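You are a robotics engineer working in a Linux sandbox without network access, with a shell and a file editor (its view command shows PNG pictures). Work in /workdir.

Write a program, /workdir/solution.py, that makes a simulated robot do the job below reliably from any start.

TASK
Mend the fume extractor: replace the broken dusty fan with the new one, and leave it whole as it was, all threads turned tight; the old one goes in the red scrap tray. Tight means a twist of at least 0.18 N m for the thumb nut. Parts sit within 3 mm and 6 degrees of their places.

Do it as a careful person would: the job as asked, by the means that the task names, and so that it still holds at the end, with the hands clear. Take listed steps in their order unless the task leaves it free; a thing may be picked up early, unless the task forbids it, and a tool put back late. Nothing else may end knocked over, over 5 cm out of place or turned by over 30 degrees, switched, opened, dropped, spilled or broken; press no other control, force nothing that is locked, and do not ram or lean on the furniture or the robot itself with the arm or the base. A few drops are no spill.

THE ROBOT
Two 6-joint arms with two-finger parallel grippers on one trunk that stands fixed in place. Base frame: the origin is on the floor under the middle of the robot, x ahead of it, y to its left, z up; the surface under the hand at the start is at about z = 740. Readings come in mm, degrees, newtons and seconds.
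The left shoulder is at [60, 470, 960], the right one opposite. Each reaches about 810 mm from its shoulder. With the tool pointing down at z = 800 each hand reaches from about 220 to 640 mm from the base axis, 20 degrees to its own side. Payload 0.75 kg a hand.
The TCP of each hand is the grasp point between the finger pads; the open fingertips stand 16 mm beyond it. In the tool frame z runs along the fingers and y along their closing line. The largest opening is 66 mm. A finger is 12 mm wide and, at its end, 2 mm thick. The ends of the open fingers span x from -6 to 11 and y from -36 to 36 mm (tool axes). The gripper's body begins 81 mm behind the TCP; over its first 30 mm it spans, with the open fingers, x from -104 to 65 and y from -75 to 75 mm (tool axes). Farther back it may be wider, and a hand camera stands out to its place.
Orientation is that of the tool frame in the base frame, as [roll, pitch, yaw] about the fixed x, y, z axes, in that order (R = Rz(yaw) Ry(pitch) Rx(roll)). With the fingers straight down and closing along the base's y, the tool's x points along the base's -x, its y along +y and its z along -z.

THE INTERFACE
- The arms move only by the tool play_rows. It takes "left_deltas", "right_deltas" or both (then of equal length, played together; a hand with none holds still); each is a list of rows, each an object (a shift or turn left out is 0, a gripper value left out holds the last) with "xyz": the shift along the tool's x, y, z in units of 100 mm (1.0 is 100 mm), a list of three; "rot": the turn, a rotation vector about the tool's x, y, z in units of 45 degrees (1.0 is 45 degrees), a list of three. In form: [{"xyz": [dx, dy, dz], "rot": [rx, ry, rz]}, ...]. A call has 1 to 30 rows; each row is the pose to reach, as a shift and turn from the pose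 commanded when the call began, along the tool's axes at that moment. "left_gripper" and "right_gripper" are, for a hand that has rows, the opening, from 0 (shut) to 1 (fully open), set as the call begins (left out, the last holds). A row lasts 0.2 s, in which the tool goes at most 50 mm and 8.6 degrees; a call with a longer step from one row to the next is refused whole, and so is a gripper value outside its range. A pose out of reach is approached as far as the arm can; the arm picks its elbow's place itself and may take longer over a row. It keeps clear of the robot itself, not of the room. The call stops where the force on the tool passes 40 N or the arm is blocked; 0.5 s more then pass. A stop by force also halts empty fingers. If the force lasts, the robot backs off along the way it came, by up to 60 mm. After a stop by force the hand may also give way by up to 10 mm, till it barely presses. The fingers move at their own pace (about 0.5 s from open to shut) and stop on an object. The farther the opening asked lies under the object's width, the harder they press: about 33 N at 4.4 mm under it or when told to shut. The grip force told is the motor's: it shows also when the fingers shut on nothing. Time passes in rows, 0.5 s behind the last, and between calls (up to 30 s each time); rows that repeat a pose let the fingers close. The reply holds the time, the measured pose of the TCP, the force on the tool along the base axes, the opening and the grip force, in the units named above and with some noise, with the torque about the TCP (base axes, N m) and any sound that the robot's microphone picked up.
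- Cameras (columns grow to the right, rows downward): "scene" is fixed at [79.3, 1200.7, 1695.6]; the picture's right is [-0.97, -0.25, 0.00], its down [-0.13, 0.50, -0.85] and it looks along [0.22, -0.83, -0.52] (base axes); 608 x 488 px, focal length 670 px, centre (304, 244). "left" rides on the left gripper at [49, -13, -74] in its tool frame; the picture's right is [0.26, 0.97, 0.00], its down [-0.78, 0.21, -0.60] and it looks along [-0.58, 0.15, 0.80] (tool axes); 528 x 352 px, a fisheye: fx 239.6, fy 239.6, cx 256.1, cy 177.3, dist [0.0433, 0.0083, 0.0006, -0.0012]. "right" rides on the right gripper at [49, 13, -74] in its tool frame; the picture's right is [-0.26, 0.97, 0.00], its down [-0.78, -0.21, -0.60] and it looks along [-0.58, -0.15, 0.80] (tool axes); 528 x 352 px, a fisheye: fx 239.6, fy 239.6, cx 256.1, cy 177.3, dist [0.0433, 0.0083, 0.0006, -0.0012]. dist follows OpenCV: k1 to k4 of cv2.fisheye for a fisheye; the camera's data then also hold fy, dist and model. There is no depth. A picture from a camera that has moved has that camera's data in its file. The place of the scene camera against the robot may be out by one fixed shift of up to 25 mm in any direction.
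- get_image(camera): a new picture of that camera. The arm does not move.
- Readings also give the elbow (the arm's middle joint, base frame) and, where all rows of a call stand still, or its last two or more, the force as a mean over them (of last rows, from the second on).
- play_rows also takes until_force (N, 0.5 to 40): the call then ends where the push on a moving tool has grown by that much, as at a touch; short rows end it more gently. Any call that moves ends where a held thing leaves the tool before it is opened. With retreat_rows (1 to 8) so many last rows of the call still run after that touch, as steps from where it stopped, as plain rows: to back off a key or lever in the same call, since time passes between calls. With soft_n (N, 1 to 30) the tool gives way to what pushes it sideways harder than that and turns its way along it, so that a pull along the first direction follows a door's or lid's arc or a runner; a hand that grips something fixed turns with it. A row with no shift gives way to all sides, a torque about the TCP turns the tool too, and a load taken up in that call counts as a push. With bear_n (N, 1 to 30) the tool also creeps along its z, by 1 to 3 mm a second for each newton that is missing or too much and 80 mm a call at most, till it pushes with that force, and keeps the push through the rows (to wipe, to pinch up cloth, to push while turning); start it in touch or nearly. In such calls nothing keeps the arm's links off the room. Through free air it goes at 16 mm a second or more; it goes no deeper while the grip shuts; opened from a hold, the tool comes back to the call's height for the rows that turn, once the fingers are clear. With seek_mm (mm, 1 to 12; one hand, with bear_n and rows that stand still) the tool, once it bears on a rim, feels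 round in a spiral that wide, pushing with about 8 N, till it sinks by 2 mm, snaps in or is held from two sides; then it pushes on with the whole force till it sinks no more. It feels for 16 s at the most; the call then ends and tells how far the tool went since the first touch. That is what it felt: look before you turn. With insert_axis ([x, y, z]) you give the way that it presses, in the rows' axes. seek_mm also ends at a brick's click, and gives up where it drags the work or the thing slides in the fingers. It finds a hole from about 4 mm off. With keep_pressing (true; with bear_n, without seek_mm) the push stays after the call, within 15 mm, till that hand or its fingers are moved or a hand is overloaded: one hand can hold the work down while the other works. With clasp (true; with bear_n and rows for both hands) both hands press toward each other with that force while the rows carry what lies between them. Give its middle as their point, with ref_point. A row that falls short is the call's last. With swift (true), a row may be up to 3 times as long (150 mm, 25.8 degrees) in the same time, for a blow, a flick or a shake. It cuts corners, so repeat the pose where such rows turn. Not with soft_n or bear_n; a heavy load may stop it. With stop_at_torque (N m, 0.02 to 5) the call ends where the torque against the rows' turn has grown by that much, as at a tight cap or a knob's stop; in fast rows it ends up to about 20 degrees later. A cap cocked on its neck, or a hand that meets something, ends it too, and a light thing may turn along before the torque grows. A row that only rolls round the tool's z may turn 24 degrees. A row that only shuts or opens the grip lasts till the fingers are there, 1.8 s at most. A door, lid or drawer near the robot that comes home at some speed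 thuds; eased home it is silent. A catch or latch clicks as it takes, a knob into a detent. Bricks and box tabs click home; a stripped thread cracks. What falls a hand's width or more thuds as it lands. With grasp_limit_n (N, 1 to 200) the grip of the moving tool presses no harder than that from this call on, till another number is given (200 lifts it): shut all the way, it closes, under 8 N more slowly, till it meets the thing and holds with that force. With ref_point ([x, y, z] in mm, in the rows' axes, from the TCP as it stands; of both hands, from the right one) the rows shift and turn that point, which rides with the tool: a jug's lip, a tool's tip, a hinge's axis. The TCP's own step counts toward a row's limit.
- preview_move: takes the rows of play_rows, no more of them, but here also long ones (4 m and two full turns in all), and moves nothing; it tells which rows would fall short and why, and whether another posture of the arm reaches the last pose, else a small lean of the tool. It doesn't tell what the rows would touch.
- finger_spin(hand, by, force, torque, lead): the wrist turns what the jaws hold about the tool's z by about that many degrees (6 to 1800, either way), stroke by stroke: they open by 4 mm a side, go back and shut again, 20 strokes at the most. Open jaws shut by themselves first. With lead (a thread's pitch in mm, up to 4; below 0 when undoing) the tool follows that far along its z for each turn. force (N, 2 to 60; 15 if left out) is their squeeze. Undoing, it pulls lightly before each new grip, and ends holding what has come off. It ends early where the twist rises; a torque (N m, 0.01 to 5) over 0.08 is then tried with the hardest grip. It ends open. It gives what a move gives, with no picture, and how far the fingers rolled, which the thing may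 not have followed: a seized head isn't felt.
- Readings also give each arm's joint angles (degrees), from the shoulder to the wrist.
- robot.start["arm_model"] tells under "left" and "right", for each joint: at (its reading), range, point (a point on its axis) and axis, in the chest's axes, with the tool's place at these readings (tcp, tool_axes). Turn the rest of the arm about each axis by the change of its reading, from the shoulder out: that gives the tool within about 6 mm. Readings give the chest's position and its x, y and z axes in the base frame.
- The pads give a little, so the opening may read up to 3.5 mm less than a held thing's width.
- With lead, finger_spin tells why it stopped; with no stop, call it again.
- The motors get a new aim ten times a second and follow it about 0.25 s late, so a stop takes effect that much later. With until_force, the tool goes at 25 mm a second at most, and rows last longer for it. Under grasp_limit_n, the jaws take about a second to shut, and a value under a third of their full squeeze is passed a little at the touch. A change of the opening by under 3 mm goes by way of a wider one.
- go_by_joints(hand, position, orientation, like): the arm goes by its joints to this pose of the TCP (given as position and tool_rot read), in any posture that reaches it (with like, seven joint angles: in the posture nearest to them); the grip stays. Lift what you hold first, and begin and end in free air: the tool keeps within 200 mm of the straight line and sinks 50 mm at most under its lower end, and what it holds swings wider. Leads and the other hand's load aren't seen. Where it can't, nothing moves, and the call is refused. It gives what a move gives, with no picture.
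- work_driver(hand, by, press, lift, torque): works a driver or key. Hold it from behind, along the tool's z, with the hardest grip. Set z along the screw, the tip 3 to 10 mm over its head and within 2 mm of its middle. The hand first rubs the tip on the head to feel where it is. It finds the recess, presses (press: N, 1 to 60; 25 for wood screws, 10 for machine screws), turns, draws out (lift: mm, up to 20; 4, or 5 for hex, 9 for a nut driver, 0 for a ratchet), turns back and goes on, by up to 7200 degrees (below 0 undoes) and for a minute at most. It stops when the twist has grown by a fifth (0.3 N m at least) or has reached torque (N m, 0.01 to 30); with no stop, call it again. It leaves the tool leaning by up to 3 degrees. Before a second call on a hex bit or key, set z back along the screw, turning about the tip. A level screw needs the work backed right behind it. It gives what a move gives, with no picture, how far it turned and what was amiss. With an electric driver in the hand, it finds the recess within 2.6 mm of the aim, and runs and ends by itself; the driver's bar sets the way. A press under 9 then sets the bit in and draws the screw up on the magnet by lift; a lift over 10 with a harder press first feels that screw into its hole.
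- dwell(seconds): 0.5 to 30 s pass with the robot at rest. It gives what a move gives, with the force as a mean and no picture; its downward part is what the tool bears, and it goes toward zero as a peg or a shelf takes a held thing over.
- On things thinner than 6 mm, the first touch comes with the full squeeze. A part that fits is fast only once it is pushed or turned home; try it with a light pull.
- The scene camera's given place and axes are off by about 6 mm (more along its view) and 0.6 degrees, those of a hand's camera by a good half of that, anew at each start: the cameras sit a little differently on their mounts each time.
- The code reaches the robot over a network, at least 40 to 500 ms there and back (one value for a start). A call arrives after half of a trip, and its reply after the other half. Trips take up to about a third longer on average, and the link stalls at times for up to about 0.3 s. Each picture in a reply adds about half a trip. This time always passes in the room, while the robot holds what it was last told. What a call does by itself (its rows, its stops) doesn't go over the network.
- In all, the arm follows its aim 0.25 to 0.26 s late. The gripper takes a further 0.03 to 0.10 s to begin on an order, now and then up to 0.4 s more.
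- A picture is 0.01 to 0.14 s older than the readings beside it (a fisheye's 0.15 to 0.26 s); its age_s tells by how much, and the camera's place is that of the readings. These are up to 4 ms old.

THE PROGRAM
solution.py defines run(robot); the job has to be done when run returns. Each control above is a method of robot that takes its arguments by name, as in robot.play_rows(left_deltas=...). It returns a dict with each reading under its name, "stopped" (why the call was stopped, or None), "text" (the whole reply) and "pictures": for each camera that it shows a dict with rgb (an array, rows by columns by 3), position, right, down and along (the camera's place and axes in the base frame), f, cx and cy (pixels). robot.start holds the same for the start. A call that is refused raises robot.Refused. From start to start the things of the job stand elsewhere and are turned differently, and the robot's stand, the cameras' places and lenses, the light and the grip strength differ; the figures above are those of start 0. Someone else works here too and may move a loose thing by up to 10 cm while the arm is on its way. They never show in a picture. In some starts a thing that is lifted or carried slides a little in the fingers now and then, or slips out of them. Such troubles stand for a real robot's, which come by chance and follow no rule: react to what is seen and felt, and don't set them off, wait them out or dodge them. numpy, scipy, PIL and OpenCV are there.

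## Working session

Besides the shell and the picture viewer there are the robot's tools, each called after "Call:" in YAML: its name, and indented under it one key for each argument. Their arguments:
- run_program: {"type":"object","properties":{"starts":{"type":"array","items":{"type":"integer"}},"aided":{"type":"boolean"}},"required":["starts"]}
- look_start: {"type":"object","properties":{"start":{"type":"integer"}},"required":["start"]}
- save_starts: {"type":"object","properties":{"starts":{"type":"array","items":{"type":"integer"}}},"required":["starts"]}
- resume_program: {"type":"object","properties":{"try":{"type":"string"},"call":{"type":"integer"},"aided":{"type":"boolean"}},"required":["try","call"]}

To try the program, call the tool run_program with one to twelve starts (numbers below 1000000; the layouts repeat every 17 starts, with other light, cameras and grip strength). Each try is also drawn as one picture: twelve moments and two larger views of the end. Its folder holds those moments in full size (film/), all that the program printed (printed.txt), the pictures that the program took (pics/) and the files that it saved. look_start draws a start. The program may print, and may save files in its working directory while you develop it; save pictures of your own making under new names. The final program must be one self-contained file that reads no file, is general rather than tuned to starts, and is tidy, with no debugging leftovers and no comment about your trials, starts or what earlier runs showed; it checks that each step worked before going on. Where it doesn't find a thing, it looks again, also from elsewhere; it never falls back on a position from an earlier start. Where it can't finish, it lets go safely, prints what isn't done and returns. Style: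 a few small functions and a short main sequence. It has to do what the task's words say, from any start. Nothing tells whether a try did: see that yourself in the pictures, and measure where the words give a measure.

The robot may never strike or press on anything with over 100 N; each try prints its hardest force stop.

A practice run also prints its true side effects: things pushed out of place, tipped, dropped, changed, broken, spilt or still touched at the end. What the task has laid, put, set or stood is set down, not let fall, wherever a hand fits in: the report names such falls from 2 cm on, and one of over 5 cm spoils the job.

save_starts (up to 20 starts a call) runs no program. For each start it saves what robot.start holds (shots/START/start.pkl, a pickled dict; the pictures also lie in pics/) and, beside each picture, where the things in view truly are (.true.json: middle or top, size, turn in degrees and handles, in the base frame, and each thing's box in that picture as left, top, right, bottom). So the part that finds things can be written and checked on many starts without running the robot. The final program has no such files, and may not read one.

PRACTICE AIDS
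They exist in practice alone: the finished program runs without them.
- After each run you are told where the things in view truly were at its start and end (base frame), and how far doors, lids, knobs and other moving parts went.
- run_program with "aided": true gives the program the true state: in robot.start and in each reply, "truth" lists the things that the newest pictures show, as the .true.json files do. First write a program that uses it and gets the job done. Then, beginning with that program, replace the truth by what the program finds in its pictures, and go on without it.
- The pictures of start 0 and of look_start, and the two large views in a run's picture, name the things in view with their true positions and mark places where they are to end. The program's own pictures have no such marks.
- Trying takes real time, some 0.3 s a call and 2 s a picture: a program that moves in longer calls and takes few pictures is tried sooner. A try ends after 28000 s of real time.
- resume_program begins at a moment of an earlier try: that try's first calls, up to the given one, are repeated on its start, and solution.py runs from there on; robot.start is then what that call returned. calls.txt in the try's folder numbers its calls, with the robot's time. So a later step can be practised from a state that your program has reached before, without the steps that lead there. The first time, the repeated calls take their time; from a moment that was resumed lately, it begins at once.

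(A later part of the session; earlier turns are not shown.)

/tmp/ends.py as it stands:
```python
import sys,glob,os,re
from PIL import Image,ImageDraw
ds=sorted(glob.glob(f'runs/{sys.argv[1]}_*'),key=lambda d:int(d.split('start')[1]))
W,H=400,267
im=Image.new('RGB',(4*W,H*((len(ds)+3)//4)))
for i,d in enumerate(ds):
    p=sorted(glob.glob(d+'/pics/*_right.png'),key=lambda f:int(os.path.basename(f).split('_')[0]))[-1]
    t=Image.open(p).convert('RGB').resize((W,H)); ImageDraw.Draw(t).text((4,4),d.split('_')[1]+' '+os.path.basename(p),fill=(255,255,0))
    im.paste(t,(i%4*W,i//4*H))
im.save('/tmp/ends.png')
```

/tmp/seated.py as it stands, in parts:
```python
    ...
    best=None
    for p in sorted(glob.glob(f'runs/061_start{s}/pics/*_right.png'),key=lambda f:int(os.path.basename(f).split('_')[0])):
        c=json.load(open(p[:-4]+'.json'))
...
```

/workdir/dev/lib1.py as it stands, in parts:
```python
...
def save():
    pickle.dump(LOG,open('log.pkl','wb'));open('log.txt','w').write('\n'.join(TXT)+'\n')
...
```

```bash
cd /workdir; cmp solution.py /tmp/final_061.py && echo same; grep -n "#\|print(" solution.py | cut -c1-170 | head -60; sed -n 1,18p solution.py
```

```text
same
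23:# Poses are 4 x 4 matrices, in mm; angles are in degrees.
79:# An edge model has one row a point: place, outward normal, tangent, sign of the step in tone going
80:# outward (0: either), and whether it shows only toward the camera (1), only away (-1) or always (0).
125:    size: tuple = (0, 0)            # of that face
126:    depth: float = 0.0              # from that face down to the underside
127:    period: int = 0                 # the turn after which it looks the same (0: round)
128:    handle: float = 0.0             # width of what the fingers take it by
129:    hold: float = 0.0               # height of the TCP over the face when it is held
130:    entry: float = 0.0              # height over its seat at which it enters the extractor
131:    grip_step: int = 15             # the turn between two ways to take it
132:    seat_step: int = 360            # the turn between two ways to put it in
133:    tone: tuple = (.33, .33, .33)   # weights of red, green and blue that bring its edges out
134:    colour: tuple = (1, 1, 1)       # weights whose sum is above 0 near its middle
135:    shiny: bool = False             # whether only the ratio of its colours can be trusted
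136:    quality: float = .45            # the share of its edges that must be seen for it to count as found
137:    spread: tuple = (15, 15, 10, 5, 5, 5)   # how far a first guess at its pose may be corrected
138:    rests: tuple = ()               # its shapes when it has fallen on its edge or upside down
139:    bodies: tuple = ()              # of a nut: the points of its disc and of its boss
140:    holes: tuple = ()               # of a nut: edge models that show by their brightness alone
141:    tilt: float = 0.0               # of a nut: how far its top is tipped over toward x
174:# The extractor's frame is that of the grille in its place, also while it is open.
194:# A nut can rest upright, on the edges of its boss and its disc, on its rim, or upside down.
211:# Points on the underside of the gripper's body, on its camera, the wrist and the fingers' backs, in the tool's frame.
218:GRID = np.moveaxis(np.mgrid[140:700:4, -900:300:4], 0, -1).astype(float)     # places on the table
292:        glare = np.maximum(model[:, 9], 0) if shape.shiny else model[:, 9]      # Bright parts look a little larger.
424:    # How far each joint's command must lie from its goal, when it comes from above and from below.
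431:        # The left arm's joints are counted in the same sense as those of the right one.
525:            self.jump(self.pose)    # A stop shifts the robot's own command; this makes it known again.
621:    seat: np.ndarray = None     # its place in the extractor
622:    fitted: bool = False        # whether it is there
623:    pose: np.ndarray = None     # where it was last seen
624:    lost: bool = False          # whether it has fallen or been missed since
625:    origin: np.ndarray = None   # where it was last picked up
626:    grasp: np.ndarray = None    # the tool's pose in its frame, while it is held
627:    undone: float = 0.0         # of a nut: how many turns it is from tight
639:        self.drawn = np.zeros(3)    # how far the extractor has been slid from its place
643:# Getting about
677:# Seeing
835:    ahead = np.roll(room, -15, axis=0)      # The gripper's body stands out to the front.
837:    cost += np.select([ease > 0, ease > -25], [0, 2000], np.inf)    # Awkward places are a last resort.
844:# Handling
897:    thing.grasp = grasp @ flat(y=inv(grasp)[1, 3])      # The fingers centre what they hold.
1051:            lead = 6 * (goal - start)[:2, 3] / apart(goal, start)      # The arm trails its command.
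1085:# A loose thumb nut
1104:    weights = np.maximum(scores.max((0, 2, 3)) - .8, 1e-3)     # A view may be hidden or dazzled.
1193:# A part that stands on its edge or lies upside down
1288:# The threads
1290:SWEEP = 158     # the wrist's roll to either side
1357:                print(f"A thumb nut is tight, at {twist:.2f} N m.")
1363:# The job
1373:    arm.wall = look_from(bench, arm, mirrored(arm, *LOOKOUTS[0])).table_end()   # Only now is the view true.
1419:        set_aside(bench, arm, thing)    # It would hide the extractor.
1426:        set_aside(bench, arm, thing)    # No one grasp serves both where it lies and at its seat.
1442:            print(f"Setback: {trouble}.")
1469:            print(f"Could not {name}: {trouble}. Not done: {'; '.join(todo for todo, *_ in steps[done:])}.")
1471:    print("The extractor is mended.")
"""Replaces the fan of a fume extractor, guided by the hand cameras."""
from contextlib import suppress
from dataclasses import dataclass, replace
from itertools import product

import cv2
import numpy as np
from numpy.linalg import inv, norm
from scipy.linalg import null_space
from scipy.ndimage import map_coordinates, median_filter
from scipy.optimize import least_squares
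from scipy.spatial import ConvexHull
from scipy.spatial.transform import Rotation

TABLE = 740.0
DOWN = np.diag([-1.0, 1, -1, 1])
```

```bash
cd /workdir; sed -i 's/^H=.*/H={250:(401,-116),251:(360,-140),252:(498,-87),253:(452,-225),254:(316,-271),255:(441,-168),256:(322,-180)}/; s/061_start/062_start/; s/3\*293/2*293/' /tmp/seated.py; python3 /tmp/seated.py; python3 /tmp/ends.py 062; python3 -c "
from PIL import Image
a=Image.open('/tmp/seated.png');b=Image.open('/tmp/ends.png')
c=Image.new('RGB',(a.width,a.height+b.height));c.paste(a,(0,0));c.paste(b,(0,a.height));c.save('/tmp/both.png')"
```

```text
250 runs/062_start250/pics/567_right.png
251 runs/062_start251/pics/590_right.png
252 None
253 runs/062_start253/pics/579_right.png
254 runs/062_start254/pics/520_right.png
255 runs/062_start255/pics/566_right.png
256 runs/062_start256/pics/598_right.png
```

View /tmp/both.png

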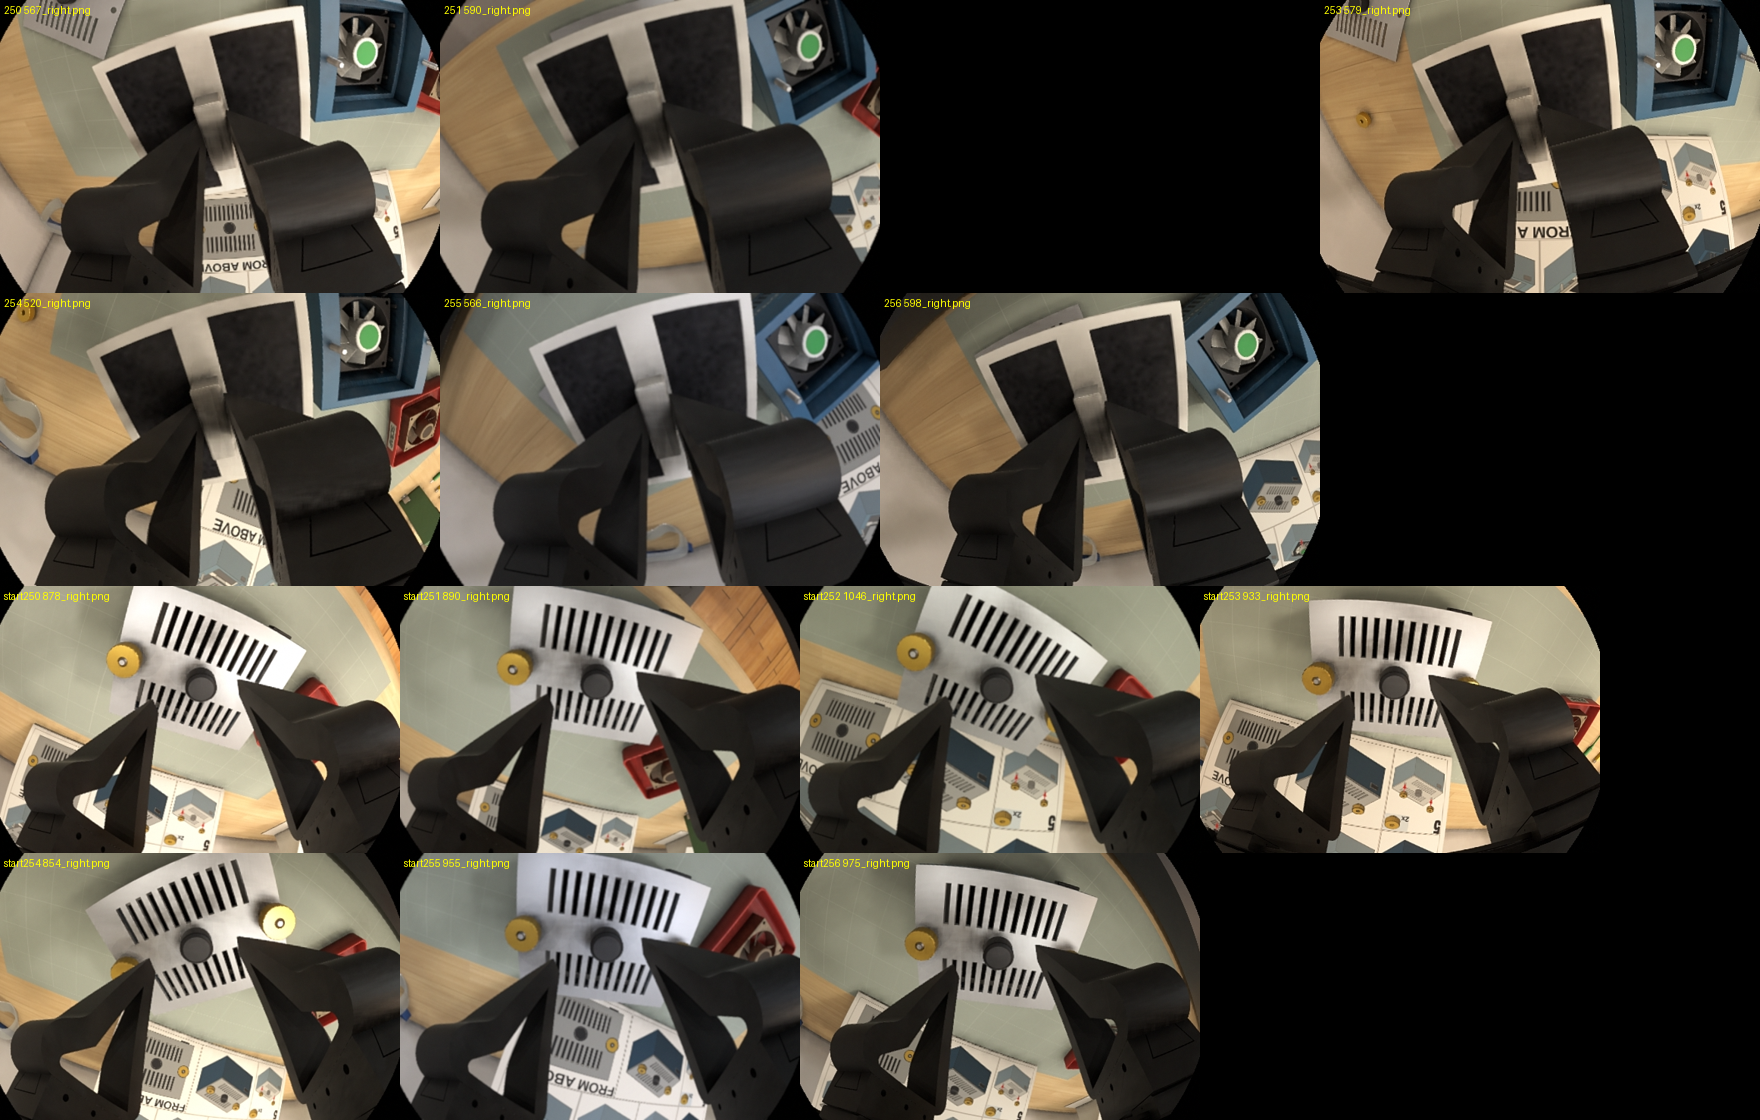

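```bash
cd /workdir; python3 - <<'E'
import glob,os,numpy as np,cv2
from PIL import Image,ImageDraw
ps=[]
for p in sorted(glob.glob('runs/062_start252/pics/*_right.png'),key=lambda f:int(os.path.basename(f).split('_')[0])):
    n=int(os.path.basename(p).split('_')[0])
    if not 560<n<820: continue
    q=cv2.cvtColor(np.array(Image.open(p).convert('RGB')),cv2.COLOR_RGB2HSV)
    g=((q[...,0]>45)&(q[...,0]<85)&(q[...,1]>90)&(q[...,2]>50)).sum()
    if g>200: ps.append(p)
ps=ps[-12:]
im=Image.new('RGB',(4*400,3*267))
for i,p in enumerate(ps):
    t=Image.open(p).convert('RGB').resize((400,267)); ImageDraw.Draw(t).text((4,4),os.path.basename(p),fill=(255,255,0)); im.paste(t,(i%4*400,i//4*267))
im.save('/tmp/s252.png'); print(len(ps))
E
cmp solution.py runs/062_start252/solution.py && echo same
```

```text
10
same
```

View /tmp/s252.png

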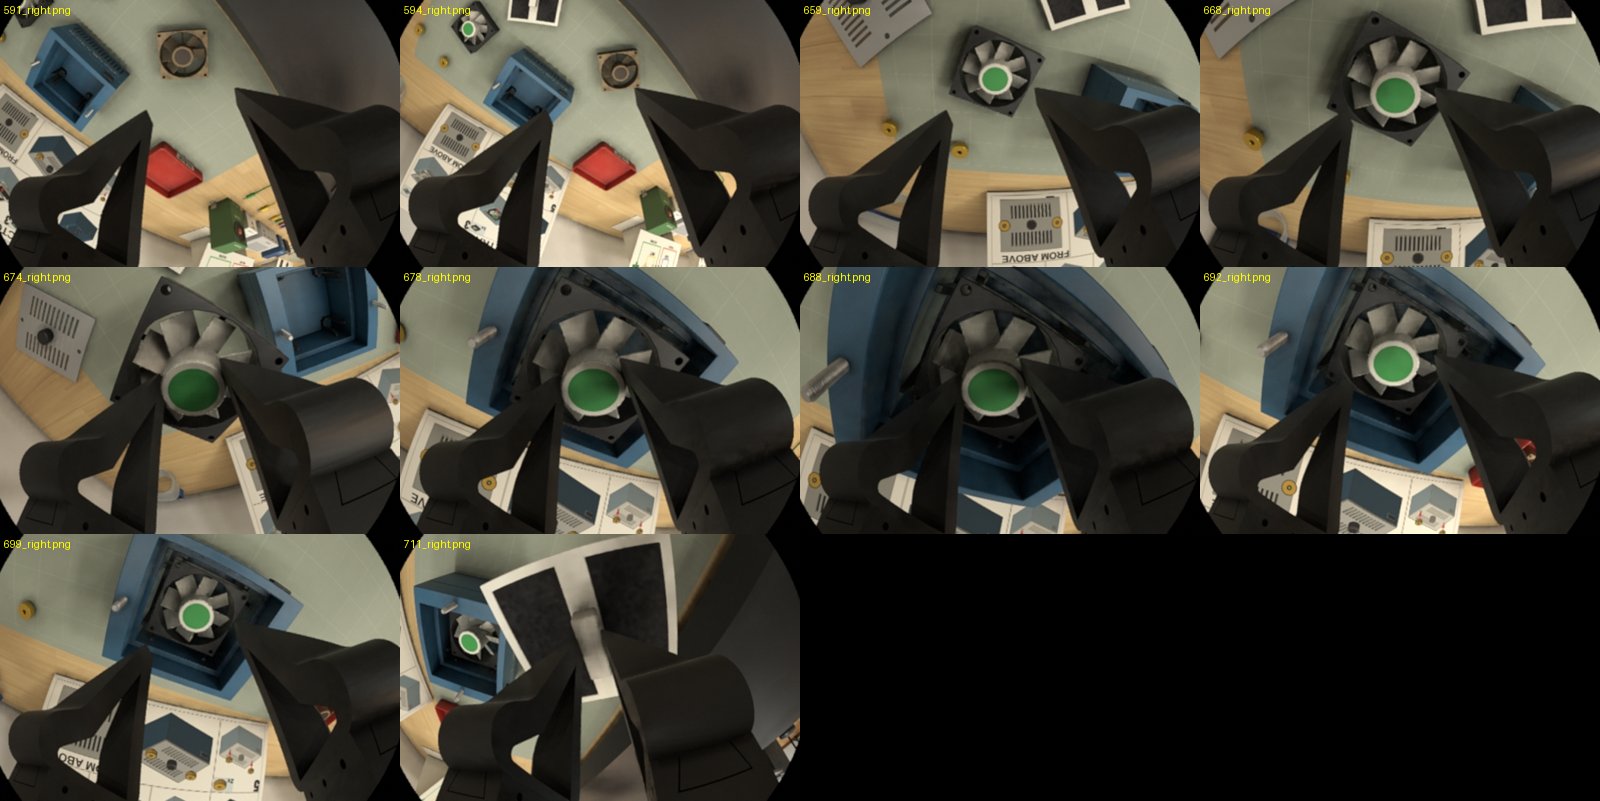

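View /workdir/runs/062_start252/film.png

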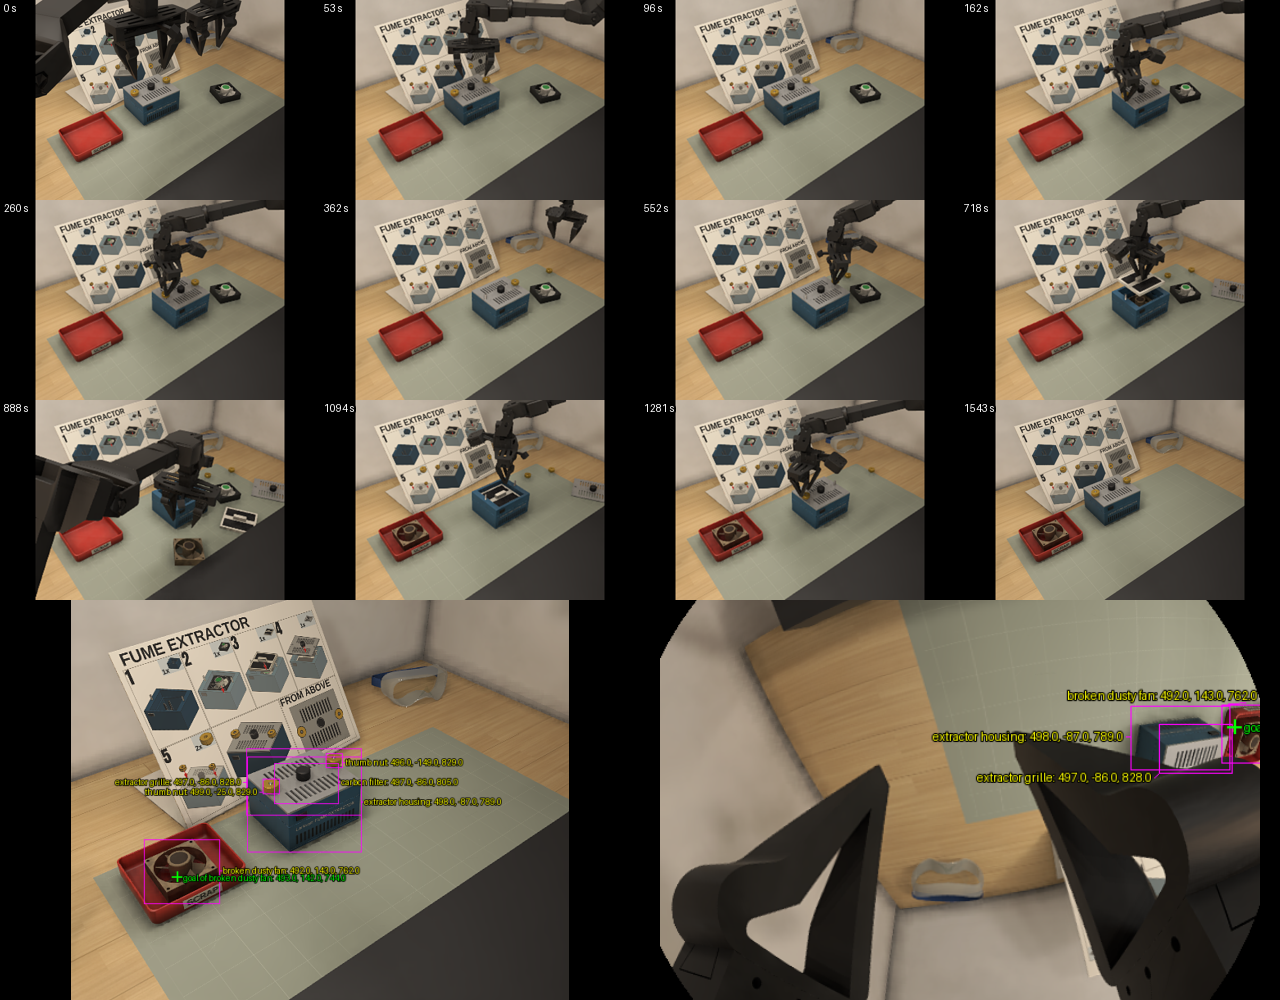

